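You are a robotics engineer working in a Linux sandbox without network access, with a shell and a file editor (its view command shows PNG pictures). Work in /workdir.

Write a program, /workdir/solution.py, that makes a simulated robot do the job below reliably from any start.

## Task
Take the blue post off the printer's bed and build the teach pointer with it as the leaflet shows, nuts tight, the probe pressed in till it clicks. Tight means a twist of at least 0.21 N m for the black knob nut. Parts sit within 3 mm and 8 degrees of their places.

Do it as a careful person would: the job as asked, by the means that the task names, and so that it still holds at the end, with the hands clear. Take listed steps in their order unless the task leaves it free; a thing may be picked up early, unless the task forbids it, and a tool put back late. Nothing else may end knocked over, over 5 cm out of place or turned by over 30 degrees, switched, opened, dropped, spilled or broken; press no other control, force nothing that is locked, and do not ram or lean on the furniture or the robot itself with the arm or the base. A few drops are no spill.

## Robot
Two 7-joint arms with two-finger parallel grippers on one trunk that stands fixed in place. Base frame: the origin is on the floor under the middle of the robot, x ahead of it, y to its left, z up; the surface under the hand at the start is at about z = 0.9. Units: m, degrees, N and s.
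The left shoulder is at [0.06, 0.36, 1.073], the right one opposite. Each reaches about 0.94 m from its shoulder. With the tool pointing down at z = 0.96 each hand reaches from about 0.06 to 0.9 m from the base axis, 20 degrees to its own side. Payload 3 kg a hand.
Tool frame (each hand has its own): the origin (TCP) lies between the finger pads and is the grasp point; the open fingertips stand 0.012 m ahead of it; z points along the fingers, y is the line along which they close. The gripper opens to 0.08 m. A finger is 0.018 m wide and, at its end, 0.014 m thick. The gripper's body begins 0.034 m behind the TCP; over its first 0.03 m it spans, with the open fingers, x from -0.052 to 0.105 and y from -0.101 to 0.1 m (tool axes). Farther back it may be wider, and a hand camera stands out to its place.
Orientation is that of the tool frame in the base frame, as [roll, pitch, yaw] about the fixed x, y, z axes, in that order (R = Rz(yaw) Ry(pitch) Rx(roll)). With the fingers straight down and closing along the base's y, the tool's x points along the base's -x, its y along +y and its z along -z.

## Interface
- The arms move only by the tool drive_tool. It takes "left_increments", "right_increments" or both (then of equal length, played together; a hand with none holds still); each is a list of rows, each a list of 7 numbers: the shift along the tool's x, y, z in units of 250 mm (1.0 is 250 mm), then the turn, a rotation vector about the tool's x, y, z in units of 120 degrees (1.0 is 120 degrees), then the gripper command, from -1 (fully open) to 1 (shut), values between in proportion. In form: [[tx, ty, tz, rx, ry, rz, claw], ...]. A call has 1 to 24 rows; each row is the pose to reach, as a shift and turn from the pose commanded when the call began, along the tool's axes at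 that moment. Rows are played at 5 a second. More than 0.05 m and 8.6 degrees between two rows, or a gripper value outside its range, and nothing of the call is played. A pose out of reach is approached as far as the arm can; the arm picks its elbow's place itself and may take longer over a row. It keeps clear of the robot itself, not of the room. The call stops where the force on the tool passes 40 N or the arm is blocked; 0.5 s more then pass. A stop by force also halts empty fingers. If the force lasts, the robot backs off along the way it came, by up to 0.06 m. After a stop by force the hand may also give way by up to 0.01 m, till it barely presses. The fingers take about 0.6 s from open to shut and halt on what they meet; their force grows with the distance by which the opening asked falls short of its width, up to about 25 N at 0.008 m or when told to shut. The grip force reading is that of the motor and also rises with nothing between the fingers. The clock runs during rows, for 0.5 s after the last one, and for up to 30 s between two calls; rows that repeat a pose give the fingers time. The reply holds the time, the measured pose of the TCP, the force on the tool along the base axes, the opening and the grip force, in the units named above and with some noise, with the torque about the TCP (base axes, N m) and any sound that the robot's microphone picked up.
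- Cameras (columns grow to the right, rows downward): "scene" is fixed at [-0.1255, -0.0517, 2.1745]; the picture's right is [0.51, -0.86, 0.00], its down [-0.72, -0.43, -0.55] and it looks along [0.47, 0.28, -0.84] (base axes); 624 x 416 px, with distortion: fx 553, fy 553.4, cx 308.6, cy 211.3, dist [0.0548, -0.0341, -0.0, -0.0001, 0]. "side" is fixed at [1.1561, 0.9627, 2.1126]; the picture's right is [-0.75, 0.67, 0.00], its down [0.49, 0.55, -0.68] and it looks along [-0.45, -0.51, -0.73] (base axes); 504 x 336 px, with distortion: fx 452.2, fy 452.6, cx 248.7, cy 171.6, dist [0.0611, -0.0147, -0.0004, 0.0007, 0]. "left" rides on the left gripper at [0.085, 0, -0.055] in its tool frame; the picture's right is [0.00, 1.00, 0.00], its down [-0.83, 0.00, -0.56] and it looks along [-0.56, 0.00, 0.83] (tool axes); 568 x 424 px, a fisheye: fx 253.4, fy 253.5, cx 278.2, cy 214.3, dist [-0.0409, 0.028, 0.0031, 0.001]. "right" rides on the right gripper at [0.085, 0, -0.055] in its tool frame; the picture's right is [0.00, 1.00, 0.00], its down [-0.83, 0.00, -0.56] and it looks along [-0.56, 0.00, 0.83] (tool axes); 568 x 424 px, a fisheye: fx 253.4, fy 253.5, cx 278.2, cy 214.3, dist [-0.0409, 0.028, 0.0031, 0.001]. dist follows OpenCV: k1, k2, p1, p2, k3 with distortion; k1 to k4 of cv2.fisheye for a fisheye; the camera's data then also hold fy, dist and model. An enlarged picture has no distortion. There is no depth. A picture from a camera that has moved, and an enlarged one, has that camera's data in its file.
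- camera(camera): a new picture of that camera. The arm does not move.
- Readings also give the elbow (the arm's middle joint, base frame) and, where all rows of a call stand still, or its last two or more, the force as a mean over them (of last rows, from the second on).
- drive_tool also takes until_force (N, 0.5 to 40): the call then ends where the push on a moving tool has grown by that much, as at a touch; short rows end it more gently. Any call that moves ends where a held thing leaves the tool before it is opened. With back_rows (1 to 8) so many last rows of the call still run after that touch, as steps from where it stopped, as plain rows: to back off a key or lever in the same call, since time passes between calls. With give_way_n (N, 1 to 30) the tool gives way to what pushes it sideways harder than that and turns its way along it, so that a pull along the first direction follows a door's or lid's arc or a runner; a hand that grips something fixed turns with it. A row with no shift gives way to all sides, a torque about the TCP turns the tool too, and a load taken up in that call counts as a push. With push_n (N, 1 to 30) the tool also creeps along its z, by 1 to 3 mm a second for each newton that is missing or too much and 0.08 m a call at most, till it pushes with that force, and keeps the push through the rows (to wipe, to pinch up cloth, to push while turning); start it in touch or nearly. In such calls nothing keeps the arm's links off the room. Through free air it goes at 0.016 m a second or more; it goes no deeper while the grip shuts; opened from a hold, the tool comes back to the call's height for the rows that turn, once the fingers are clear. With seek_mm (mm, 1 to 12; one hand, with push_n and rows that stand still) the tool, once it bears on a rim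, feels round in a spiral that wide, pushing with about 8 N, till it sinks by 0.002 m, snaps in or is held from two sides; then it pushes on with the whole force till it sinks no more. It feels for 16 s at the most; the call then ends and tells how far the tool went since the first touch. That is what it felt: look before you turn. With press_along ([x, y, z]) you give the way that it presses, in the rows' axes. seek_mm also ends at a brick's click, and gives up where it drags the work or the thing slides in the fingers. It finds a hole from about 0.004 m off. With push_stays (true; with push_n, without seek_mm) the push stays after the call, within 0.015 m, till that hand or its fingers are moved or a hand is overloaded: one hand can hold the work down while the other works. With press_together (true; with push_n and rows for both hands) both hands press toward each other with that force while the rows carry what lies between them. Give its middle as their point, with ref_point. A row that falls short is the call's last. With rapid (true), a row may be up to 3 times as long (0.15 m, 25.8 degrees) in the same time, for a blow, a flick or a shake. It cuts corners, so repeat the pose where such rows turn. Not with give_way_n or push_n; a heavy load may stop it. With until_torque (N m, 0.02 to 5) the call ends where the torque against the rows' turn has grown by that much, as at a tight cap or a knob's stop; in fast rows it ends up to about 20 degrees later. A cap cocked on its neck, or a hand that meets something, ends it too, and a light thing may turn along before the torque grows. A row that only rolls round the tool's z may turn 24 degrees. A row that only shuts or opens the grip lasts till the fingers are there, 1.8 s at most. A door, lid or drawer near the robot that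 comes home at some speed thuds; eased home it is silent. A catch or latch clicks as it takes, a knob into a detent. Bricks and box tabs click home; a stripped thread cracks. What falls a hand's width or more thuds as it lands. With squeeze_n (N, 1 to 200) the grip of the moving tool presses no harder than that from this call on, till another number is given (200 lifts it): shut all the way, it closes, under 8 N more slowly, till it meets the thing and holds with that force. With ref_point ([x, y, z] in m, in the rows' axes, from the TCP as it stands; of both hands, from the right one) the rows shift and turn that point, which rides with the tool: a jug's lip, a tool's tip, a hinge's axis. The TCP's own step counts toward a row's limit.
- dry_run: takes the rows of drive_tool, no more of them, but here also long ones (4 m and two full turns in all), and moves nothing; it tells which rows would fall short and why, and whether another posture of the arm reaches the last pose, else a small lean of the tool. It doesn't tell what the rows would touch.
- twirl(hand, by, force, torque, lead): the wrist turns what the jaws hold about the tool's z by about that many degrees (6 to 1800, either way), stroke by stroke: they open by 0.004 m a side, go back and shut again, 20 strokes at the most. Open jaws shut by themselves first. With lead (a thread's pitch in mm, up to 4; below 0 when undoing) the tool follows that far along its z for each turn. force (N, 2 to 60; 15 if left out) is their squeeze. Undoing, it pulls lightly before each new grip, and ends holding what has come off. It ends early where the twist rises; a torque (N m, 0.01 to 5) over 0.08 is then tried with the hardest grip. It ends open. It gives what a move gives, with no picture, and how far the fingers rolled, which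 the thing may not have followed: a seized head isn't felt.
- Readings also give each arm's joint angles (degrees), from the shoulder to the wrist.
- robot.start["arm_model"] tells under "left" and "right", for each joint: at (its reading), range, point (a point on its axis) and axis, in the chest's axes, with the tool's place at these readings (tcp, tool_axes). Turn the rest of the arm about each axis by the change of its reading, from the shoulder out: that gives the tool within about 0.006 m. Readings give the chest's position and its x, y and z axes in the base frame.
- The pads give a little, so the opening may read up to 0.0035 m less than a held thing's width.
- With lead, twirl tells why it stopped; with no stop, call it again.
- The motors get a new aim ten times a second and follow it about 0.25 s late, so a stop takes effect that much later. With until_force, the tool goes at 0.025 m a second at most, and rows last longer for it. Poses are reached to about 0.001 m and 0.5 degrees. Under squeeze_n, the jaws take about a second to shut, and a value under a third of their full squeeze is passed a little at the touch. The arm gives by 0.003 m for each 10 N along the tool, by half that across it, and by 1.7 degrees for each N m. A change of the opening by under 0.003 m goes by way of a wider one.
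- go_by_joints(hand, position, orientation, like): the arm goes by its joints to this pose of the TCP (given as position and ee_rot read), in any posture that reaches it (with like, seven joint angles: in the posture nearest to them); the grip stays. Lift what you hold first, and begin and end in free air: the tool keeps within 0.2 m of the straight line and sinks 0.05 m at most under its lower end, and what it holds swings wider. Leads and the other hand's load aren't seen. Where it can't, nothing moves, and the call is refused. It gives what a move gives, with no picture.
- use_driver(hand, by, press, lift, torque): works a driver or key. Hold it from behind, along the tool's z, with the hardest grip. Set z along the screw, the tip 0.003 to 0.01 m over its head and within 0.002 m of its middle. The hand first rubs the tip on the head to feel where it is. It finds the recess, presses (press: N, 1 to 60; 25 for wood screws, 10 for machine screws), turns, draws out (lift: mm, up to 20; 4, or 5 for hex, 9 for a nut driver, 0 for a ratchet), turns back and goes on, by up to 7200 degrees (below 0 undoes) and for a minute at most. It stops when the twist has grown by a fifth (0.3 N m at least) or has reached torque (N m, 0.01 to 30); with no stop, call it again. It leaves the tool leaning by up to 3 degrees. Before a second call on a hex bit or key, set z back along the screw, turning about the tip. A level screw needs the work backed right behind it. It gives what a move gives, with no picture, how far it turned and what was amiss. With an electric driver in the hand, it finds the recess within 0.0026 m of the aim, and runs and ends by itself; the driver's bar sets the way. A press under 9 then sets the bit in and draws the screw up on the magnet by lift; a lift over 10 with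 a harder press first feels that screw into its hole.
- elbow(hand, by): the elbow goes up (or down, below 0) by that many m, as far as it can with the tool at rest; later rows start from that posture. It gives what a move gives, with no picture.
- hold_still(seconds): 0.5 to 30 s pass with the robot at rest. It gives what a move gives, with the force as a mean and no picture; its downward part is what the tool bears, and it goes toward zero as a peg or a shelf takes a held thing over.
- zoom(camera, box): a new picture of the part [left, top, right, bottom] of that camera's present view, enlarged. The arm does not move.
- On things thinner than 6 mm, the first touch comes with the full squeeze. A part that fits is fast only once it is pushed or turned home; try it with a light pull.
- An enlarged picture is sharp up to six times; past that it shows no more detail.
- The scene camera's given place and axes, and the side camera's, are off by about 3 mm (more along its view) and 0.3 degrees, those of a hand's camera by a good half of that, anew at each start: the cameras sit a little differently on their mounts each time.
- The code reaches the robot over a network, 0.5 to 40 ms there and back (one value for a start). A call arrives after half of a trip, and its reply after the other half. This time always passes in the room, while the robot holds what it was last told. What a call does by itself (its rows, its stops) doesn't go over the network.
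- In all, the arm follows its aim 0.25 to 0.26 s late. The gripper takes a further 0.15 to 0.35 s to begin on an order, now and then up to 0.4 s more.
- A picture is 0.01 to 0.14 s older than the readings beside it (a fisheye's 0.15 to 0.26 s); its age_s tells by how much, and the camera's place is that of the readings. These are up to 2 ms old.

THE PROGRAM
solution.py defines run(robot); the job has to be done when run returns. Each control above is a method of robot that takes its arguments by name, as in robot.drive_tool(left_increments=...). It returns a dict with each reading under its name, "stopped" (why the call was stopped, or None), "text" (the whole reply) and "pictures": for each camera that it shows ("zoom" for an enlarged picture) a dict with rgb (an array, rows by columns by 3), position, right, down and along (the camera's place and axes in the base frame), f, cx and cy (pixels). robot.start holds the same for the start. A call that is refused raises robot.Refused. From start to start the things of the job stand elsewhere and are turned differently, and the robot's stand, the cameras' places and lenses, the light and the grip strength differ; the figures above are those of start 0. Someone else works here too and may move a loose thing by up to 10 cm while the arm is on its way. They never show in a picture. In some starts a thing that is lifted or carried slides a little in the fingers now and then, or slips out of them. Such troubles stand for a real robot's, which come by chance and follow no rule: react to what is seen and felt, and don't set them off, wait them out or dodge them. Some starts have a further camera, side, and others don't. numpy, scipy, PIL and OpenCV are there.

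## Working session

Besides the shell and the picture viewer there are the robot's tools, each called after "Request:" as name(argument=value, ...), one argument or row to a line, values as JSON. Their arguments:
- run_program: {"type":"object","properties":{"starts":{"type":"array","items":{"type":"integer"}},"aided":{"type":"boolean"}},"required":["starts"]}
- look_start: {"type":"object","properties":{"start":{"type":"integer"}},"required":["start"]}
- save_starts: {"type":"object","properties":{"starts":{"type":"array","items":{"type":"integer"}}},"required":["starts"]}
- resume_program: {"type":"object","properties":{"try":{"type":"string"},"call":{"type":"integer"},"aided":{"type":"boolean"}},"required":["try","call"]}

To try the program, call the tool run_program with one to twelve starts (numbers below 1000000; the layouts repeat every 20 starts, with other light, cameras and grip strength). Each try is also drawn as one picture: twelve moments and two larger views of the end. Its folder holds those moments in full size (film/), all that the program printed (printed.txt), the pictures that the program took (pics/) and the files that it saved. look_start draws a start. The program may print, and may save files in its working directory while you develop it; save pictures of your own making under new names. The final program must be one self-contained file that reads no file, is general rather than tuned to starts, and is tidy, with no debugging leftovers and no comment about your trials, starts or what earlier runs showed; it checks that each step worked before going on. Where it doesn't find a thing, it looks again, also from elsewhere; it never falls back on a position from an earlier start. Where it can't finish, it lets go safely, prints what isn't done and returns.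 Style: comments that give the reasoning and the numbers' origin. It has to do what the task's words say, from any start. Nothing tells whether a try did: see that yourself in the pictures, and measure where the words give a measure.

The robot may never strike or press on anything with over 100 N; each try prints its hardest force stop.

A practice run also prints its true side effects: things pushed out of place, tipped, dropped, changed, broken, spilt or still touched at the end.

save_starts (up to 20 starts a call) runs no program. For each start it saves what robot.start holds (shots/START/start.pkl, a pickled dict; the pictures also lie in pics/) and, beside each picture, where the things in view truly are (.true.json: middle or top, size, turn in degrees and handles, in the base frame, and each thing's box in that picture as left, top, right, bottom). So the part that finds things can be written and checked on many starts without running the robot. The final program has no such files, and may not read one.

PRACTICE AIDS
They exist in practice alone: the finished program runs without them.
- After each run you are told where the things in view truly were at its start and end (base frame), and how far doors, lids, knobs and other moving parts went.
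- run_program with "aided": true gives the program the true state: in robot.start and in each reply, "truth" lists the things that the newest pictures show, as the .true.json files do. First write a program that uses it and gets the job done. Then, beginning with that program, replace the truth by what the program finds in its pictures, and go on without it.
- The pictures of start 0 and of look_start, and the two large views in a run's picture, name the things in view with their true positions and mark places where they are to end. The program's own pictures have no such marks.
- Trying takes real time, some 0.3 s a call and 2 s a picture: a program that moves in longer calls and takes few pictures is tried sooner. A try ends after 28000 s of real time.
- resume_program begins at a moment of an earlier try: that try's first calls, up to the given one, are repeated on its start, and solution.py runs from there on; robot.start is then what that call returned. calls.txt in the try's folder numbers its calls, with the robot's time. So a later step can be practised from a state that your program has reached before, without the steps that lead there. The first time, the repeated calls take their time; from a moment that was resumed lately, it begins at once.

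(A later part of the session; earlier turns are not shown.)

View /tmp/m.png

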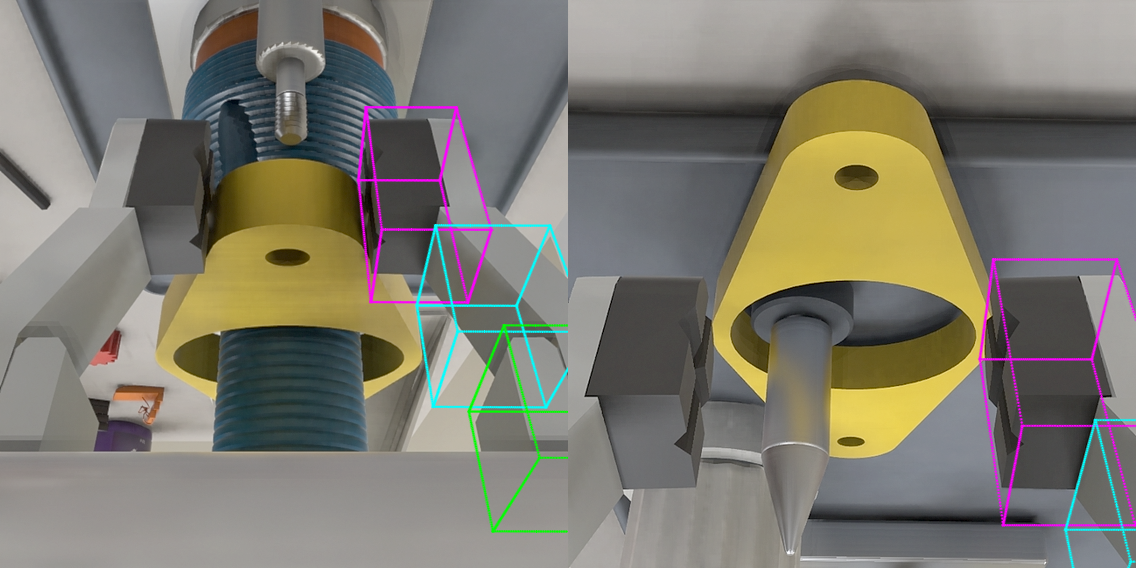

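```bash
cd /workdir; ls; wc -l src/*.py dev/*; ls runs | tail -20
```

```text
dev
old
pics
runs
shots
solution.py
src
start0
   280 src/10_geom.py
    89 src/20_parts.py
   228 src/30_vision.py
    81 src/35_kin.py
   144 src/40_arm.py
   287 src/50_room.py
    47 src/55_crew.py
   180 src/60_plan.py
   295 src/70_find.py
   311 src/80_job.py
    17 dev/cmp.py
    49 dev/dbg.py
    97 dev/dv.py
     6 dev/ed.py
    30 dev/exp.py
     3 dev/lg.sh
    63 dev/lib0.py
    51 dev/lib1.py
    13 dev/m2.py
    30 dev/m3.py
    14 dev/m4.py
    28 dev/m_stand.py
     2 dev/mk.sh
    13 dev/mont.py
    69 dev/off.py
    64 dev/plan_test.py
     7 dev/show.py
  2498 total
018_start4
019_start4
020_start4
021_start4
022_start4
023_start4
024_start4
025_start4
026_start4
027_start4
028_start0
028_start1
028_start11
028_start4
029_start1
029_start10
030_start1
030_start10
030_start13
030_start5
```

```bash
cd /workdir; cat src/10_geom.py src/20_parts.py src/30_vision.py
```

```text
import functools
import heapq
import itertools
import warnings
from collections import namedtuple

import cv2
import numpy as np
from scipy.spatial import cKDTree
from scipy.spatial.transform import Rotation

MM = 0.001
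UP = np.array([0.0, 0.0, 1.0])


class Trouble(Exception):
    """A step did not work out."""


# ---------------------------------------------------------------- frames

@functools.lru_cache(4096)
def turn(axis, degrees):
    return Rotation.from_euler(axis, degrees, degrees=True).as_matrix()


def from_rotvec(radians):
    return Rotation.from_rotvec(radians).as_matrix()


def unit(v):
    v = np.asarray(v, float)
    return v / np.maximum(np.linalg.norm(v, axis=-1, keepdims=True), 1e-12)


def wrap(degrees, period=360.0):
    return (degrees + period / 2) % period - period / 2


def heading(v):
    return float(np.degrees(np.arctan2(v[1], v[0])))


def angle_between(a, b):
    return float(np.degrees(np.arccos(np.clip(unit(a) @ unit(b), -1, 1))))


def swing(a, b):
    """The smallest rotation that takes direction a to direction b."""
    return from_rotvec(unit(np.cross(a, b)) * np.radians(angle_between(a, b)))


class Pose:
    """A rigid placement. a * b chains two of them; a(points) carries points out of a's frame."""

    def __init__(self, p=(0, 0, 0), R=np.eye(3)):
        self.p = np.array(p, float)
        self.R = np.array(R, float)

    def __mul__(self, other):
        return Pose(self(other.p), self.R @ other.R)

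    def __call__(self, points):
        return np.asarray(points, float) @ self.R.T + self.p

    def inv(self):
        return Pose(-self.R.T @ self.p, self.R.T)

    def shifted(self, by):
        return Pose(self.p + by, self.R)

    def raised(self, by):
        return self.shifted(by * UP)

    def backed(self, by):
        """Drawn back along its own z."""
        return self.shifted(-by * self.axis)

    def spun(self, degrees):
        """Turned about its own z."""
        return Pose(self.p, self.R @ turn('z', degrees))

    def nudged(self, step):
        """Moved by a small shift and rotation vector along its own axes."""
        return self * Pose(step[:3], from_rotvec(step[3:]))

    def step_to(self, other):
        rel = self.inv() * other
        return np.r_[rel.p, Rotation.from_matrix(rel.R).as_rotvec()]

    @property
    def axis(self):
        return self.R[:, 2]

    @property
    def yaw(self):
        return heading(swing(self.axis, UP) @ self.R[:, 0])

    @property
    def tilt(self):
        return angle_between(self.axis, UP)


def upright(p, yaw=0.0):
    return Pose(p, turn('z', yaw))


# ---------------------------------------------------------------- solids
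# A solid gives its edges, to be matched with pictures, and its skin, to keep the hands off it.

EDGE_SPACING, SKIN_SPACING = 1.5 * MM, 3 * MM


def ring(radius, count, at=(0, 0), phase=0.0):
    a = np.radians(phase) + np.arange(count) * 2 * np.pi / count
    return np.c_[at[0] + radius * np.cos(a), at[1] + radius * np.sin(a)]


def at_height(flat, z):
    return np.c_[flat, np.broadcast_to(z, len(flat))]


def lattice(*lines):
    return np.stack(np.meshgrid(*lines, indexing='ij'), -1).reshape(-1, len(lines))


def spaced(first, last, spacing):
    return np.linspace(first, last, int(abs(last - first) / spacing) + 2)


def block_skin(block, spacing):
    """Points all over the faces of a block given by its low and high corner."""
    lines = [spaced(low, high, spacing) for low, high in zip(*block)]
    return np.vstack([lattice(*lines[:k], lines[k][[0, -1]], *lines[k + 1:]) for k in range(3)])


def along_segments(starts, ends, spacing):
    """Points and directions spread over straight edges, off their very ends."""
    points, directions = [np.zeros((0, 3))], [np.zeros((0, 3))]
    for a, b in zip(starts, ends):
        count = max(1, int(np.linalg.norm(b - a) / spacing))
        points.append(a + np.outer((np.arange(count) + 0.5) / count, b - a))
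        directions.append(np.tile(unit(b - a), (count, 1)))
    return np.vstack(points), np.vstack(directions)


class Lines:
    """Mere lines through the given corners (mm). They can be seen, but hide nothing."""
    raster = None

    def __init__(self, *paths, spacing=EDGE_SPACING):
        paths = [np.array(path, float) * MM for path in paths]
        self.lines = along_segments(np.vstack([p[:-1] for p in paths]), np.vstack([p[1:] for p in paths]), spacing)
        self.skin = self.lines[0]

    def edges(self, eye):
        return self.lines


class Body:
    """A piece made from a flat section, which is kept as a raster to test points against."""
    CELL = 0.2 * MM

    def rasterise(self, outline, holes=()):
        self.corner = outline.min(0) - 4 * self.CELL
        columns, rows = ((outline.max(0) - self.corner) / self.CELL).astype(int) + 5
        raster = np.zeros((rows, columns), np.uint8)
        for polygon, value in [(outline, 1)] + [(hole, 0) for hole in holes]:
            cv2.fillPoly(raster, [np.round((polygon - self.corner) / self.CELL).astype(np.int32)], value)
        # Shaved a little, so that an edge does not hide itself.
        self.raster = cv2.erode(raster, np.ones((5, 5), np.uint8)).astype(bool)

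    def in_section(self, u, v):
        rows, columns = self.raster.shape
        i = np.clip(np.round((u - self.corner[0]) / self.CELL), 0, columns - 1).astype(int)
        j = np.clip(np.round((v - self.corner[1]) / self.CELL), 0, rows - 1).astype(int)
        return self.raster[j, i]


class Lathe(Body):
    """A turned body. profile: (radius, height) in mm; a third entry of 0 marks a rim too soft to show."""

    def __init__(self, profile, at=(0, 0)):
        self.at = np.array([at[0], at[1], 0.0]) * MM
        self.profile = np.array([p[:2] for p in profile], float) * MM
        self.rims = [rz for rz, p in zip(self.profile, profile) if rz[0] > 0.5 * MM and len(p) == 2]
        section = self.profile.copy()
        section[section[:, 0] == 0, 0] = -1 * MM
        self.rasterise(section)
        corners = at_height(self.profile, 0)
        section = np.vstack([corners, along_segments(corners, np.roll(corners, -1, 0), SKIN_SPACING)[0]])
        self.skin = self.at + np.vstack([at_height(ring(r, 4 + 4 * int(1.6 * r / SKIN_SPACING)), z) for r, z, _ in section])

    def inside(self, points):
        q = points - self.at
        return self.in_section(np.hypot(q[..., 0], q[..., 1]), q[..., 2])

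    def edges(self, eye):
        points, directions = [], []
        for radius, z in self.rims:
            circle = ring(1.0, int(np.clip(2 * np.pi * radius / EDGE_SPACING, 16, 90)))
            points.append(at_height(circle * radius, z))
            directions.append(at_height(circle[:, ::-1] * [-1, 1], 0))
        # The outline of each cone or cylinder: where its surface normal is square to the line of sight.
        eye = eye - self.at
        reach, bearing = np.hypot(eye[0], eye[1]), np.arctan2(eye[1], eye[0])
        starts, ends = [], []
        for (r0, z0), (r1, z1) in zip(self.profile[:-1], self.profile[1:]):
            if z1 - z0 < 2 * MM:
                continue
            cosine = (r0 + (r1 - r0) / (z1 - z0) * (eye[2] - z0)) / max(reach, 1e-9)
            if abs(cosine) < 0.98:
                for a in (bearing + np.arccos(cosine), bearing - np.arccos(cosine)):
                    starts.append(np.array([r0 * np.cos(a), r0 * np.sin(a), z0]))
                    ends.append(np.array([r1 * np.cos(a), r1 * np.sin(a), z1]))
        sides = along_segments(starts, ends, EDGE_SPACING)
        return np.vstack(points + [sides[0]]) + self.at, np.vstack(directions + [sides[1]])


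class Prism(Body):
    """An outline with holes (mm), drawn up between two heights. Only the named faces' edges are used."""

    def __init__(self, outline, low, high, holes=(), faces=('top', 'bottom')):
        loops = [np.array(loop, float) * MM for loop in [outline, *holes]]
        self.low, self.high = low * MM, high * MM
        self.rasterise(loops[0], loops[1:])
        starts, ends = np.vstack(loops), np.vstack([np.roll(loop, -1, 0) for loop in loops])
        rim, directions = along_segments(at_height(starts, 0), at_height(ends, 0), EDGE_SPACING)
        heights = [{'top': self.high, 'bottom': self.low}[face] for face in faces]
        self.lines = (np.reshape([rim + z * UP for z in heights], (-1, 3)), np.tile(directions, (len(heights), 1)))
        face = lattice(*[spaced(a, b, SKIN_SPACING) for a, b in zip(starts.min(0), starts.max(0))])
        face = face[self.in_section(*face.T)]
        self.skin = np.vstack([rim[::2] + z * UP for z in spaced(self.low, self.high, SKIN_SPACING)]
                              + [at_height(face, z) for z in (self.low, self.high)])

    def inside(self, points):
        z = points[..., 2]
        return (z > self.low + 0.3 * MM) & (z < self.high - 0.3 * MM) & self.in_section(points[..., 0], points[..., 1])

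    def edges(self, eye):
        return self.lines


def bounds(points):
    return np.array([points.min(0), points.max(0)])


class Solid:
    """Pieces joined into one thing. Its frame has z along its axis and the origin under its foot."""

    def __init__(self, *pieces):
        self.pieces = pieces
        self.bodies = [(piece, bounds(piece.skin)) for piece in pieces if piece.raster is not None]
        self.skin = np.vstack([piece.skin for piece in pieces])
        self.sparse_skin = self.skin[np.unique(np.round(self.skin / (7 * MM)), axis=0, return_index=True)[1]]
        self.box = bounds(self.skin)
        self.middle, self.corners = self.box.mean(0), lattice(*self.box.T)
        self.radius = np.linalg.norm(self.skin - self.middle, axis=1).max()

    def edges(self, eye):
        found = [piece.edges(eye) for piece in self.pieces]
        return np.vstack([f[0] for f in found]), np.vstack([f[1] for f in found])

    def hides(self, points, eye):
        """Which of the points this solid hides from the eye (all in its own frame)."""
        hidden = np.zeros(len(points), bool)
        for piece, box in self.bodies:
            enter, leave = crossing(box, points, eye)
            i = np.flatnonzero((leave > enter) & ~hidden)
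            t = enter[i, None] + (leave - enter)[i, None] * np.linspace(0, 1, 40) ** 1.5
            hidden[i] = piece.inside(points[i, None] + t[..., None] * (eye - points[i, None])).any(1)
        return hidden


def crossing(box, points, eye):
    """Where the way from each point to the eye enters and leaves a box, as fractions of that way."""
    rays = eye - points
    rays[np.abs(rays) < 1e-9] = 1e-9
    t = (box[:, None] - points) / rays
    return np.maximum(t.min(0).max(1), 0), np.minimum(t.max(0).min(1), 1)


# ---------------------------------------------------------------- the kit
# Sizes in mm, measured on the parts with the hand cameras. Built up, every part has yaw 0 in the
# stand's frame, whose y runs through the two studs.

STUD_Y = 58.65
FLANGE_TOP, PILLAR_TOP, STUD_TOP = 24.2, 67.6, 84.8
PIN_CIRCLE, PIN_BEARING = 24.9, 181.0
PINS = ring(PIN_CIRCLE, 3, phase=PIN_BEARING)
KEY_AT = (-2.0, 0.55)               # the triangular key is off centre, so the adapter fits one way only
POST_FOOT, POST_NECK = (31.9, 10.7), (15.9, 51.4)


def rectangle(half_x, half_y, at=(0, 0), rounded=0.0):
    corners = [(half_x, half_y), (-half_x, half_y), (-half_x, -half_y), (half_x, -half_y)]
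    arcs = [ring(rounded, 20, corner - np.sign(corner) * rounded, 90 * k)[:6 if rounded else 1]
            for k, corner in enumerate(corners)]
    return np.vstack(arcs) + at


def yoke_outline(waist=29.45, end=12.3):
    """The band round the middle eye and the two stud eyes."""
    a = np.arccos((waist - end) / STUD_Y)
    arcs = [(STUD_Y, end, -a, a), (0, waist, a, np.pi - a),
            (-STUD_Y, end, np.pi - a, np.pi + a), (0, waist, np.pi + a, 2 * np.pi - a)]
    return [(-radius * np.sin(t), y + radius * np.cos(t))
            for y, radius, first, last in arcs for t in np.linspace(first, last, 12)]


def mouth_in_cone(pin):
    """The rim of the counterbore over a pin hole, where it breaks through the post's cone."""
    flat = ring(5.2, 48, pin)[np.r_[:48, 0]]
    return at_height(flat, np.interp(np.hypot(*flat.T), *zip(POST_NECK, POST_FOOT)))


STAND = Solid(
    Prism(rectangle(44.9, 72), 0, 12.5, faces=('top',)),
    Lathe([(0, 12.5), (31.4, 12.5, 0), (31.4, FLANGE_TOP - 0.6, 0), (30.85, FLANGE_TOP), (0, FLANGE_TOP)]),
    Prism(ring(16, 3, KEY_AT, PIN_BEARING), FLANGE_TOP, 31, faces=()),
    *[Lathe([(0, 12.5), (6.95, 12.5, 0), (6.95, PILLAR_TOP), (2.87, PILLAR_TOP, 0), (2.87, STUD_TOP - 1, 0),
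             (1.95, STUD_TOP), (0, STUD_TOP)], at=(0, y)) for y in (-STUD_Y, STUD_Y)])
ADAPTER = Solid(
    Prism(ring(30, 120), 0, 11.5, holes=[ring(17, 3, KEY_AT, PIN_BEARING)]),
    *[Lathe([(0, 11.5), (2.8, 11.5, 0), (2.8, 19.9, 0), (1.5, 21.4), (0, 21.4)], at=pin) for pin in PINS])
POST = Solid(Lathe([(0, 0), (31.9, 0), (*POST_FOOT, 0), (*POST_NECK, 0), (15.9, 134.3), (12.4, 137.9), (0, 137.9)]),
             Lines(*[mouth_in_cone(pin) for pin in PINS]))
YOKE = Solid(Prism(yoke_outline(), 0, 10, holes=[ring(25.35, 100), *[ring(3.4, 14, (0, y)) for y in (-STUD_Y, STUD_Y)]]))
NUT = Solid(Lathe([(3, 0), (8.3, 0), (8.3, 8.3, 0), (13.8, 8.3), (13.8, 18.3, 0), (13.1, 18.9), (4.1, 18.9),
                   (3, 17.9, 0)]))
COLLAR = Solid(Lathe([(21, 0), (27.4, 0), (27.4, 11.8), (23.2, 11.8, 0), (23.2, 50.9, 0), (21.6, 51.9),
                      (17.6, 51.9), (16.6, 50.9, 0), (16.6, 11, 0), (21, 11, 0)]))
CAP = Solid(Lathe([(16.5, 0), (19.8, 0, 0), (20.75, 1), (20.75, 22.5), (20, 23, 0), (20.2, 27, 0), (18, 29),
                   (9.1, 29), (9.1, 38.2, 0), (8.35, 39.2), (5.1, 39.2), (4.3, 38.2), (4.3, 26, 0), (0, 26),
                   (0, 24), (16.5, 24, 0)]))
PROBE = Solid(Lathe([(0, 0), (4, 0), (4, 10.5, 0), (6.55, 10.5), (6.55, 35.6), (0.6, 52.5, 0), (0, 52.5)]))
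GUARD = Solid(Lathe([(7, 0), (10.05, 0), (10.05, 44.7), (8.55, 46.2), (0, 46.2), (0, 44), (7, 44, 0)]))

# ---------------------------------------------------------------- the bench
# Each thing in its own frame, x away from the robot, z from the table top. All are looked for anew.

TABLE = 0.9                         # the task gives the height of the surface under the hands
TRAY_FLOOR, TRAY_RIM, BED_TOP = 4, 14, 89
TRAY_INSIDE = (95.5, 255.5)
TRAY_WALLS = rectangle(100, 260, rounded=14), rectangle(*TRAY_INSIDE, rounded=10)
TRAY = Solid(Prism(TRAY_WALLS[0], 0, TRAY_RIM, holes=TRAY_WALLS[1:], faces=('top',)),
             Lines(*[at_height(np.vstack([wall, wall[:1]]), z) for wall, z in zip(TRAY_WALLS, (0, TRAY_FLOOR))], spacing=3 * MM))
YOKE_RESTS = [(45, 115), (45, 205)]
PROBE_CUP = (40, -205)
TRAY_FITTINGS = Solid(*[Prism(rectangle(25, 4, at), TRAY_FLOOR, TRAY_RIM) for at in YOKE_RESTS],
                      Lathe([(4.5, TRAY_FLOOR, 0), (11.15, TRAY_FLOOR), (11.15, 11.8), (4.5, 11.8)], at=PROBE_CUP))

# The leaflet's easel, from the middle of its edge next to the tray: the lines of that end, and its skin: the board,
# and from where the ribs behind it begin a whole wedge.
EASEL = np.array([(96.5, 0, 1), (-96.5, 0, 1), (56, 0, 264)])
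LEAFLET = Solid(Lines(EASEL, *[[corner, corner + (0, length, 0)] for corner, length in zip(EASEL, (60, 150, 150))],
                      spacing=4 * MM))
LEAFLET_SKIN = np.vstack([Lines(EASEL[[1, 2, 0][:2 + (y > 45)]] + (0, y, 0), spacing=5 * MM).skin for y in range(0, 421, 12)])

# The printer, from under the middle of its bed: the copper plate, and blocks that the arms keep out of.
BED = Solid(Lines(at_height(rectangle(84, 85)[[0, 1, 2, 3, 0]], BED_TOP), spacing=3 * MM))
PRINTER_BLOCKS = np.array([
    [(-107, -310, 0), (120, -133, 410)], [(-100, 167, 0), (120, 220, 410)],      # its two sides
    [(-100, -133, 365), (120, 167, 410)], [(-107, -133, 0), (-60, 167, 55)],     # top and base
    [(-122, -105, 0), (105, 105, 92)],                                           # the bed's carrier
    [(-12, -115, 272), (15, 107, 365)], [(15, -115, 250), (120, 107, 365)],      # cable chain and head
    [(20, 95, 0), (120, 167, 365)], [(20, -133, 0), (120, -105, 365)],           # the two lead screws
    [(-60, -310, 410), (120, 220, 640)], [(-125, 250, 0), (0, 615, 260)]]) * MM  # spool, and the laptop beside it
PRINTER_SKIN = np.vstack([block_skin(block, 12 * MM) for block in PRINTER_BLOCKS])


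# ---------------------------------------------------------------- the hand, as boxes in the tool frame

WIDEST = 80 * MM
BULK = np.array([
    [(-21, -102, -100), (21, 102, -34)], [(-52, -22, -92), (-21, 22, -52)],      # the body and its cable box
    [(70, -20, -88), (106, 20, -48)], [(21, -8, -104), (75, 8, -68)],            # the camera and its stalk
    [(-45, -30, -290), (45, 30, -100)], [(-30, -45, -290), (30, 45, -100)],      # the wrist
    [(10, 10, -150), (66, 66, -115)]]) * MM


def finger_boxes(opening):
    """Low and high corners of the fingers, which get thicker toward the body."""
    w = opening / 2 / MM
    finger = [[(-9.5, w, -9), (9.5, w + 14.5, 12)], [(-10.5, w + 3, -22), (10.5, w + 22, -9)],
              [(-12, w + 3, -34), (12, w + 28, -22)]]
    mirrored = [[(low[0], -high[1], low[2]), (high[0], -low[1], high[2])] for low, high in finger]
    return np.array(finger + mirrored) * MM


def hand_hides(points, eye, opening):
    """Which points the fingers or the gripper's body hide from the eye (all in the tool frame)."""
    return np.any([np.less(*crossing(box, points, eye)) for box in [*finger_boxes(opening), BULK[0]]], 0)


# Where the dark pads meet the light fingers when these are wide open: a mark to calibrate a hand's camera on.
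SEAMS = Solid(Lines(*[[(9, side * 49.9, -4), (9, side * 49.9, 8)] for side in (1, -1)],
                    *[[(8, side * 48.4, -5.7), (-8, side * 48.4, -5.7)] for side in (1, -1)], spacing=0.5 * MM))


# ---------------------------------------------------------------- pictures

WEAK_EDGE = 2.0                     # grey levels a pixel; the grain of a smoothed picture stays below it


def to_pixels(picture, points):
    """Pixels of points given along the camera's right, down and viewing axes."""
    flat = points[..., :2]
    if picture.get('model') == 'fisheye':
        theta = np.arctan2(np.linalg.norm(flat, axis=-1), points[..., 2])
        bent = theta * np.polyval([*picture['dist'][3::-1], 1], theta ** 2)
        flat = unit(flat) * bent[..., None]
    else:
        flat = flat / np.maximum(points[..., 2:], 1e-4)
    return flat * [picture['f'], picture.get('fy', picture['f'])] + [picture['cx'], picture['cy']]


def sample(image, uv):
    """The image's values at any array of pixels."""
    flat = np.asarray(uv, np.float32).reshape(-1, 2)
    padded = np.zeros(((len(flat) // 1024 + 1) * 1024, 2), np.float32)
    padded[:len(flat)] = flat
    values = cv2.remap(image, padded.reshape(-1, 1024, 2), None, cv2.INTER_LINEAR, borderMode=cv2.BORDER_REPLICATE)
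    return values.reshape(len(padded), -1)[:len(flat)].reshape(*uv.shape[:-1], image.shape[2])


class View:
    """A hand camera's picture. Its place is the tool's reading times the arm's (calibrated) mount."""

    def __init__(self, picture, arm):
        self.picture, self.arm = picture, arm
        self.tool, self.opening = arm.pose, arm.opening
        self.rgb = np.ascontiguousarray(picture['rgb'])
        self.size = np.array(self.rgb.shape[1::-1])
        # The square root evens out the contrast of dark and bright things.
        self.image = cv2.GaussianBlur(16 * np.sqrt(self.rgb.astype(np.float32)), (0, 0), 1.0)
        self.hsv = cv2.cvtColor((self.image / 16) ** 2 / 255, cv2.COLOR_RGB2HSV)
        self.blur, self.responses = None, None

    @property
    def eye(self):
        return self.tool(self.arm.mount.p)

    def project(self, points, mount=None):
        return to_pixels(self.picture, (self.tool * (mount or self.arm.mount)).inv()(points))

    def pixels_per_metre(self, point):
        return self.picture['f'] / np.linalg.norm(point - self.eye)

    def shows(self, points, others=()):
        """Which points are in the picture and neither behind the hand nor behind the others (solid, pose)."""
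        in_tool = self.tool.inv()(points)
        uv = self.project(points)
        # The fisheye's picture is a disc that ends some 63 degrees off its axis.
        shown = (unit(self.arm.mount.inv()(in_tool))[:, 2] > 0.47) & ((uv > 4) & (uv < self.size - 5)).all(1)
        shown &= ~hand_hides(in_tool, self.arm.mount.p, self.opening)
        for solid, pose in others:
            shown[shown] = ~solid.hides(pose.inv()(points[shown]), pose.inv()(self.eye))
        return shown

    def stands_out(self, point):
        """How much each pixel differs in brightness (0 to 1) from the 9 cm round it, at the distance of point."""
        grey = (255 * self.hsv[..., 2]).astype(np.uint8)
        around = cv2.medianBlur(grey, min(int(0.09 * self.pixels_per_metre(point)), 200) | 1)
        return np.minimum(2.5 * np.abs(np.log((grey + 5.0) / (around + 5.0))), 1)

    def covered(self, things, margin=0.0):
        """Which pixels the things (solid, pose) cover, with that much margin round them."""
        mask = np.zeros(self.size[::-1], bool)
        for solid, pose in things:
            uv = np.round(self.project(pose(solid.skin))).astype(int)
            u, v = uv[((uv >= 0) & (uv < self.size)).all(1)].T
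            if len(u):
                dots = np.ones(mask.shape, np.uint8)
                dots[v, u] = 0
                # Grown till the gaps in the skin close, then shrunk back.
                scale = self.pixels_per_metre(pose(solid.middle))
                grown = cv2.distanceTransform(dots, cv2.DIST_L2, 5) < (SKIN_SPACING + margin) * scale
                mask |= cv2.distanceTransform(np.uint8(grown), cv2.DIST_L2, 5) > SKIN_SPACING * scale
        return mask

    def outline(self, solid, pose, others=()):
        """The solid's visible edge points (own frame), their pixels and their normals in the picture."""
        points, directions = solid.edges(pose.inv()(self.eye))
        if solid is not SEAMS:
            shown = self.shows(pose(points), [(solid, pose), *others])
            points, directions = points[shown], directions[shown]
        uv = self.project(pose(points))
        along = unit(self.project(pose(points + 0.1 * MM * directions)) - uv)
        return points, uv, along[:, ::-1] * [-1, 1]

    def nearest_edges(self, uv, normals, reach):
        """How far along each normal (pixels, within reach) the likeliest edge lies, and its strength."""
        steps = np.arange(-np.ceil(reach) - 1, np.ceil(reach) + 1.01, 0.5)
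        along = normals[:, ::-1] * [-1, 1]
        lines = uv[:, None] + steps[:, None] * normals[:, None]
        profile = sum(sample(self.image, lines + k * along[:, None]) for k in (-2, 0, 2)) / 3
        slope = np.linalg.norm(profile[:, 2:] - profile[:, :-2], axis=2)
        before, here, after, steps = slope[:, :-2], slope[:, 1:-1], slope[:, 2:], steps[2:-2]
        merit = np.where((here > before) & (here >= after), np.sqrt(here) * np.exp(-0.5 * (steps / (0.6 * reach)) ** 2), 0)
        best = np.arange(len(uv)), merit.argmax(1)
        bend = np.minimum(before[best] - 2 * here[best] + after[best], -1e-6)
        offsets = steps[best[1]] + np.clip(0.25 * (before[best] - after[best]) / bend, -0.25, 0.25)
        # An edge that runs across the model's is another thing's.
        found = uv + offsets[:, None] * normals
        dn, dt = (np.linalg.norm(sample(self.image, found + d) - sample(self.image, found - d), axis=1) for d in (normals, along))
        return offsets, np.where((merit[best] > 0) & (dt < 0.45 * dn), here[best], 0)

    def response(self, blur):
        """For 12 edge directions: how clearly such an edge passes each pixel (0 to 1), blurred by that much."""
        blur = max(1, int(round(blur)))
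        if self.blur is None or not 0.75 < blur / self.blur < 1.35:
            gx, gy = (cv2.Sobel(self.image, cv2.CV_32F, dx, 1 - dx, scale=0.125) for dx in (1, 0))
            xx, yy, xy = (gx * gx).sum(2), (gy * gy).sum(2), (gx * gy).sum(2)
            strength = np.hypot(xx - yy, 2 * xy)
            strength /= strength + WEAK_EDGE ** 2
            direction = 0.5 * np.arctan2(2 * xy, xx - yy)
            disc = cv2.getStructuringElement(cv2.MORPH_ELLIPSE, (blur | 1, blur | 1))
            self.blur, self.responses = blur, np.array([
                cv2.GaussianBlur(cv2.dilate(strength * np.abs(np.cos(direction - k * np.pi / 12)) ** 16, disc), (0, 0), blur / 2)
                for k in range(12)], np.float32)
            self.responses[:, [0, -1]] = self.responses[:, :, [0, -1]] = 0
        return self.responses


# ---------------------------------------------------------------- fitting a solid to pictures

def spread(x=0.0, y=0.0, z=0.0, about_x=0.0, about_y=0.0, about_z=0.0):
    """How unsure a pose is along three axes (mm) and about them (degrees)."""
    return np.r_[np.array([x, y, z]) * MM, np.radians([about_x, about_y, about_z])]


def sweep(views, solid, starts, reach, step, others, directions):
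    """Slide each start pose in the directions, within reach, to where most edges show. Gives (score, pose), best first."""
    line = np.arange(-round(reach / step), round(reach / step) + 1) * step
    shifts = lattice(*[line] * len(directions)) @ directions
    results = []
    for start in starts:
        total, count = np.zeros(len(shifts)), 0
        for view in views:
            points, _, normals = view.outline(solid, start, others)
            every = len(points) // 160 + 1
            uv = np.clip(np.round(view.project(start(points[::every]) + shifts[:, None])), 0, view.size - 1).astype(int)
            bins = np.round(np.arctan2(normals[::every, 1], normals[::every, 0]) * 12 / np.pi).astype(int) % 12
            response = view.response(step * view.pixels_per_metre(start.p))
            total += every * response[bins, uv[..., 1], uv[..., 0]].sum(1)
            count += len(points)
        results.append((total.max() / max(count, 40), start.shifted(shifts[total.argmax()])))
    return sorted(results, key=lambda result: -result[0])


def fit(views, solid, pose, unsure, reach=2 * MM, others=(), axes=np.eye(3), mount_unsure=spread()):
    """Pull the solid's edges onto those in the pictures. Gives the share of edges that match, and the pose.

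    unsure counts along the axes, through the solid's middle. With mount_unsure, the mount of the camera
    that took the pictures is corrected along with the pose.
    """
    frame = Pose(pose(solid.middle), axes)
    in_frame, mounts = frame.inv() * pose, [view.arm.mount for view in views]
    unsure = np.r_[unsure, mount_unsure]
    free = np.flatnonzero(unsure)
    change = np.zeros(12)
    for reach in np.r_[np.geomspace(reach, 0.5 * MM, 6), 0.4 * MM, 0.4 * MM]:
        trials = change + np.eye(12)[free] * 1e-6
        slopes, gaps, trust, matched = [], [], [], []
        for view, mount in zip(views, mounts):
            points, uv, normals = view.outline(solid, pose, others)
            if len(points) < 8:
                continue
            scale = view.pixels_per_metre(frame.p)
            offsets, strength = view.nearest_edges(uv, normals, max(2.0, reach * scale))
            moved = np.array([view.project(frame.nudged(t[:6])(in_frame(points)), mount.nudged(t[6:])) for t in trials])
            slopes.append(((moved - uv) * normals).sum(2).T / 1e-6 / scale)
            gaps.append(offsets / scale)
            trust.append(np.where(strength > WEAK_EDGE / 2, strength / (strength + WEAK_EDGE), 0))
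            matched.append((strength > WEAK_EDGE / 2) & (np.abs(offsets) < max(1.0, 0.3 * MM * scale)))
        if not gaps:
            return 0.0, pose
        slopes, gaps, trust = np.vstack(slopes), np.concatenate(gaps), np.concatenate(trust)
        step = np.zeros(len(free))
        for _ in range(8):
            # Neighbouring edge points err together, so each counts as no better than 1 mm.
            weighted = slopes.T * trust / (1 + ((gaps - slopes @ step) / (reach / 3)) ** 2) / MM ** 2
            step = np.linalg.solve(weighted @ slopes + np.diag(unsure[free] ** -2.0),
                                   weighted @ gaps - change[free] / unsure[free] ** 2)
        change[free] += step
        pose = frame.nudged(change[:6]) * in_frame
        for view, mount in zip(views, mounts):
            view.arm.mount = mount.nudged(change[6:])
    return float(np.concatenate(matched).mean()), pose


def best_fit(views, solid, starts, reach, step, unsure, others=(), axes=np.eye(3), tries=2):
    """Sweep along the most unsure axes, then fit the most promising starts. Gives the best (share, pose)."""
    swept = sweep(views, solid, starts, reach, step, others, axes.T[unsure[:3] == unsure[:3].max()])
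    return max((fit(views, solid, pose, unsure, 1.2 * step, others, axes) for _, pose in swept[:tries]),
               key=lambda found: found[0])
```

```bash
cd /workdir; cat src/35_kin.py src/40_arm.py src/55_crew.py
```

```text
# ---------------------------------------------------------------- an arm's joints

LINK_RADIUS = 0.065


class Chain:
    """The seven joints as robot.start describes them. Works on many postures at once (radians)."""

    # Kept from the ends of each joint's range; more where the elbow stretches or the wrist folds back.
    MARGINS = np.radians([(5, 5, 5, 16, 5, 5, 5), (-5, -5, -5, -5, -5, -44, -5)])
    SEEDS = np.radians([(0, 0, swivel, 110, twist, 70, 0) for swivel, twist in [(0, 0), (0, 70), (0, -70), (40, 0), (-40, 0)]])

    def __init__(self, start, side):
        model = start['arm_model'][side]
        chest = Pose(start['chest position'], np.array(start['chest axes']).T)
        self.zero = np.radians(model['at'])
        self.low, self.high = np.radians(model['range']).T + self.MARGINS
        self.points, self.axes = chest(model['point']), unit(np.array(model['axis']) @ chest.R.T)
        self.hand = np.sign(self.axes[0, 2])            # the arms mirror each other: -1 on the left
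        self.tool = chest * Pose(model['tcp'], Rotation.from_matrix(np.array(model['tool_axes']).T).as_matrix())

    def forward(self, q):
        """For postures q (n x 7): each joint's point and axis, and the tool's place and axes."""
        R, shift = np.tile(np.eye(3), (len(q), 1, 1)), np.zeros((len(q), 3))
        points, axes = [], []
        for point, axis, angle in zip(self.points, self.axes, (q - self.zero).T):
            points.append(R @ point + shift)
            axes.append(R @ axis)
            cross = np.cross(np.eye(3), axis)
            R = R @ (np.eye(3) + np.multiply.outer(np.sin(angle), cross) + np.multiply.outer(1 - np.cos(angle), cross @ cross))
            shift = points[-1] - R @ point
        return np.stack(points, 1), np.stack(axes, 1), R @ self.tool.p + shift, R @ self.tool.R

    def solve(self, q, tools, rounds=10, swivel=None):
        """Postures near q for the tool poses, and which of them get there. The spare freedom leans toward swivel."""
        p, R = np.array([tool.p for tool in tools]), np.array([tool.R for tool in tools])
        q = np.broadcast_to(q, (len(p), 7))
        for i in range(rounds):
            points, axes, tcp, frame = self.forward(q)
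            error = np.c_[p - tcp, 0.3 * Rotation.from_matrix(R @ frame.transpose(0, 2, 1)).as_rotvec()]
            J = np.concatenate([np.cross(axes, tcp[:, None] - points), 0.3 * axes], 2).transpose(0, 2, 1)
            pull = np.zeros_like(q)
            if swivel is not None and i < rounds - 5:
                pull[:, 2] = 0.6 * (swivel - q[:, 2])
            damped = J @ J.transpose(0, 2, 1) + 1e-4 * np.eye(6)
            step = pull + (J.transpose(0, 2, 1) @ np.linalg.solve(damped, error[..., None] - J @ pull[..., None]))[..., 0]
            q = np.clip(q + step / np.maximum(1, np.abs(step).max(1, keepdims=True) / 0.4), self.low, self.high)
        return q, np.linalg.norm(error, axis=1) < 1.5 * MM

    def postures(self, tools):
        """For each tool pose in turn, one posture from each seed, and which of them get there."""
        q = np.tile(self.SEEDS, (len(tools), 1))
        tools = [tool for tool in tools for _ in self.SEEDS]
        swivel = q[:, 2].copy()
        bearing = np.radians([heading(tool.backed(0.2).p - self.points[0]) for tool in tools])
        q[:, 0] = np.clip(self.hand * bearing - swivel, self.low[0], self.high[0])
        # The last joint takes up the turn about its own axis beforehand, within its range.
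        _, axes, _, frame = self.forward(q)
        left = Rotation.from_matrix(np.array([tool.R for tool in tools]) @ frame.transpose(0, 2, 1)).as_quat()
        middle = (self.low[6] + self.high[6]) / 2
        q[:, 6] = middle + wrap(2 * np.arctan2((left[:, :3] * axes[:, 6]).sum(1), left[:, 3]) - middle, 2 * np.pi)
        return self.solve(q, tools, 18, swivel)

    def drawn_in(self, q, share):
        """The posture moved by that share toward one with the hand high up and close to the shoulder, fingers down."""
        return q + share * (np.r_[q[0], np.radians([-35, 0, 105, 0, 110]), q[6]] - q)

    def strain(self, q):
        """A cost for postures: 1 for each joint at its margin, fading out 35 degrees from it, and a little for twists."""
        slack = np.minimum(q - self.low, self.high - q) / np.radians(35)
        return (np.maximum(1 - slack, 0) ** 2).sum(1) + 0.15 * (q[:, [2, 4]] ** 2).sum(1)

    def link_middles(self, q):
        """Middles of balls of LINK_RADIUS that cover the elbow, the wrist, and the forearm, which curves inward."""
        points, axes, _, _ = self.forward(q)
        ahead, inward = self.hand * axes[:, 4], self.hand * axes[:, 5]
        forearm = [(0.36, 0), (0.29, 0), (0.22, 0.01), (0.15, 0.055), (0.07, 0.07), (0, 0.07), (0, 0)]
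        return np.stack([points[:, 3] + 0.05 * axes[:, 3], points[:, 3] - 0.05 * axes[:, 3],
                         *[points[:, 4] - back * ahead + aside * inward for back, aside in forearm]], 1)


# ---------------------------------------------------------------- an arm

FINGERS_DOWN = np.diag([-1.0, 1.0, -1.0])


def tool_pose(p, yaw=0.0, lean=0.0):
    """Fingers down, the camera looking toward yaw; lean swings the fingertips that way too."""
    return Pose(p, turn('z', yaw) @ turn('y', -lean) @ FINGERS_DOWN)


def line(start, end, pace, spin=7.5):
    """Poses from after start to end, at most pace and spin (degrees) apart."""
    step = start.step_to(end)
    count = int(max(np.linalg.norm(step[:3]) / pace, np.degrees(np.linalg.norm(step[3:])) / spin)) + 1
    return [start.nudged(step * (k + 1) / count) for k in range(count)]


class Arm:
    """One arm with its hand and camera. load is the part in the fingers, held its pose in the tool frame, width the grip's."""

    def __init__(self, robot, side):
        self.robot, self.side, self.reply = robot, side, robot.start
        self.chain = Chain(robot.start, side)
        self.lens = robot.start['pictures'][side]
        axes = np.c_[self.lens['right'], self.lens['down'], self.lens['along']]
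        self.mount = self.pose.inv() * Pose(self.lens['position'], Rotation.from_matrix(axes).as_matrix())
        self.aim, self.claw = self.pose, -1.0
        self.load = self.held = self.width = None
        self.mishaps = []           # the poses that it was working from when something went wrong

    def bad_luck(self, tool):
        """A cost that makes the next try differ from those that failed."""
        steps = [tool.step_to(mishap) for mishap in self.mishaps]
        return sum(np.linalg.norm(step[:3]) < 30 * MM and np.linalg.norm(step[3:]) < np.radians(25) for step in steps)

    def reading(self, name):
        return self.reply[f'{self.side}_{name}']

    @property
    def pose(self):
        return Pose(self.reading('position'), Rotation.from_euler('xyz', self.reading('ee_rot'), degrees=True).as_matrix())

    @property
    def opening(self):
        return self.reading('gripper_width')

    @property
    def force(self):
        return np.array(self.reading('wrist_force'))

    @property
    def joints(self):
        return np.radians(self.reading('joint angles'))

    def call(self, control, aim=None, **arguments):
        """Run one of the robot's controls that is to end at aim. Raises Trouble where the load is lost on the way."""
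        try:
            self.reply = control(**arguments)
        except self.robot.Refused as refusal:
            raise Trouble(f'the {self.side} arm refused: {refusal}') from None
        self.aim = self.pose if 'is now the measured one' in self.reply['text'] else aim or self.aim
        if self.load and ('left the tool' in (self.reply['stopped'] or '') or self.opening < 0.4 * self.width):
            part, self.load, self.aim = self.load, None, self.pose
            raise Trouble(f'the {part.name} slipped out of the fingers')
        return self.reply['stopped']

    def play(self, poses, **options):
        """Run through the poses. Gives why the arm stopped early, if it did.

        Rows count from the commanded pose, which is not among the readings, so aim keeps track of it.
        """
        for i in range(0, len(poses), 24):
            first, batch = self.aim, poses[i:i + 24]
            rows = [np.r_[step[:3] / 0.25, np.degrees(step[3:]) / 120, self.claw].tolist() for step in map(first.step_to, batch)]
            if self.call(self.robot.drive_tool, batch[-1], **{f'{self.side}_increments': rows}, **options):
                if self.aim is batch[-1]:
                    # The command then lies on the way, as far along as the tool got.
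                    way = [pose for a, b in zip([first, *batch], batch) for pose in line(a, b, 0.2 * MM, 0.2)]
                    self.aim = min([first, *way], key=lambda pose: np.linalg.norm(pose.step_to(self.pose) * [1, 1, 1, 0.1, 0.1, 0.1]))
                break
        return self.reply['stopped']

    def confirm_arrival(self, target):
        step = self.pose.step_to(target)
        if self.reply['stopped'] or np.linalg.norm(step[:3]) > 6 * MM or np.degrees(np.linalg.norm(step[3:])) > 2.5:
            self.aim = self.pose
            raise Trouble(f'the {self.side} arm did not get to {np.round(target.p, 3)}: {self.reply["stopped"]}')

    def move(self, *targets, pace=20 * MM):
        """Straight through free air. The arm lags, so a row is repeated at each corner."""
        self.play([pose for a, b in zip([self.aim, *targets], targets) for pose in [*line(a, b, pace), b]])
        self.confirm_arrival(targets[-1])

    def feel(self, target, force, pace=4 * MM):
        """Straight and slowly, till the push grows by force. Gives whether it did."""
        return bool(self.play(line(self.aim, target, pace, 3.0), until_force=force))

    def swing(self, postures, last):
        """By the joints, through the postures to the pose last. In pieces of 50 degrees, which keep the tool as near
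        to a straight line as go_by_joints demands."""
        steps = [q for a, b in zip([self.joints, *postures], postures) if np.abs(b - a).max() > np.radians(2)
                 for q in np.linspace(a, b, int(np.abs(b - a)[:6].max() / np.radians(50)) + 2)[1:]] or postures[-1:]
        targets = [Pose(p, R) for p, R in zip(*self.chain.forward(np.array(steps))[2:])]
        for posture, target in zip(steps, targets[:-1] + [last]):
            with warnings.catch_warnings():
                warnings.simplefilter('ignore')     # of a level tool's many Euler angles, any will do
                angles = Rotation.from_matrix(target.R).as_euler('xyz', degrees=True)
            self.call(self.robot.go_by_joints, target, hand=self.side, position=target.p.tolist(),
                      orientation=angles.tolist(), like=np.degrees(posture).tolist())
            self.confirm_arrival(target)

    def set_opening(self, width):
        self.claw = float(np.clip(1 - 2 * width / WIDEST, -1, 1))
        self.play([self.aim] * 2)

    def settle(self):
        """Let the arm come to rest, and the camera's picture (up to 0.26 s old) catch up."""
        self.call(self.robot.hold_still, seconds=0.5)

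    def look(self):
        return View(self.robot.camera(camera=self.side)['pictures'][self.side], self)

    def zoom(self, points, margin=8 * MM):
        """An enlarged picture that frames the points."""
        seen = (self.pose * self.mount).inv()(np.atleast_2d(points))
        uv = to_pixels(self.lens, seen)
        size = np.array(self.lens['rgb'].shape[1::-1])
        half = np.ptp(uv, axis=0).max() / 2 + margin * self.lens['f'] / np.linalg.norm(seen, axis=1).min()
        half = np.clip(half, size[0] / 12, 0.45 * size[1])     # sharp up to six times
        middle = np.clip((uv.min(0) + uv.max(0)) / 2, half, size - 1 - half)
        box = [int(v) for v in np.r_[middle - half, middle + half]]
        return View(self.robot.zoom(camera=self.side, box=box)['pictures']['zoom'], self)

    def viewpoint(self, target, distance, yaw, elevation):
        """The tool pose from which the camera sees target at that distance, heading and angle below level.

        The camera looks 56 degrees below level with the fingers straight down. The target is put 14 degrees
        off the picture's middle, away from the fingers.
        """
        R = tool_pose((0, 0, 0), yaw, 56 + 14 - elevation).R
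        sight = turn('z', yaw) @ turn('y', elevation) @ [1, 0, 0]
        return Pose(target - distance * sight - R @ self.mount.p, R)


# ---------------------------------------------------------------- both arms together

class Crew:
    """Gets one arm at a time to where it is needed, while the other waits out of the way."""

    def __init__(self, robot):
        self.arms = [Arm(robot, 'left'), Arm(robot, 'right')]
        self.bench = Bench(self.arms)
        self.working = None         # the way that an arm is on or was on last; None when both are parked

    def waiting_place(self, arm):
        """Beside the work and higher than anything there."""
        return tool_pose((0.3, -0.56 * arm.chain.hand, TABLE + 0.43))

    def travel(self, way):
        """Go to the way's first stop."""
        arm = way.arm
        if self.working and self.working.arm is not arm:
            self.park()
        self.working = way
        out, postures, back_in = Space(self.bench, arm).route(way)
        if out[1:]:
            arm.move(*out[1:])
        arm.swing(postures, back_in[0])
        if back_in[1:]:
            arm.move(*back_in[1:])
        if not arm.load and abs(arm.opening - way.stops[0][1]) > 1.5 * MM:
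            arm.set_opening(way.stops[0][1])

    def park(self):
        if self.working:
            arm = self.working.arm
            place = self.waiting_place(arm)
            postures, reached = arm.chain.postures([place])
            self.travel(Way(0, arm, [(place, arm.opening)], postures[np.where(reached, arm.chain.strain(postures), np.inf).argmin()]))
            self.working = None

    def easiest(self, options_of, least, arms=None):
        """The easiest way for one of the arms; the one at work is preferred. options_of(space) gives an arm's options."""
        best = None
        for arm in arms or self.arms:
            space, change = Space(self.bench, arm), float(not self.working or self.working.arm is not arm)
            options = [(cost + change, stops) for cost, stops in options_of(space)]
            best = space.easiest(options, least, best.cost if best else np.inf) or best
        return best
```

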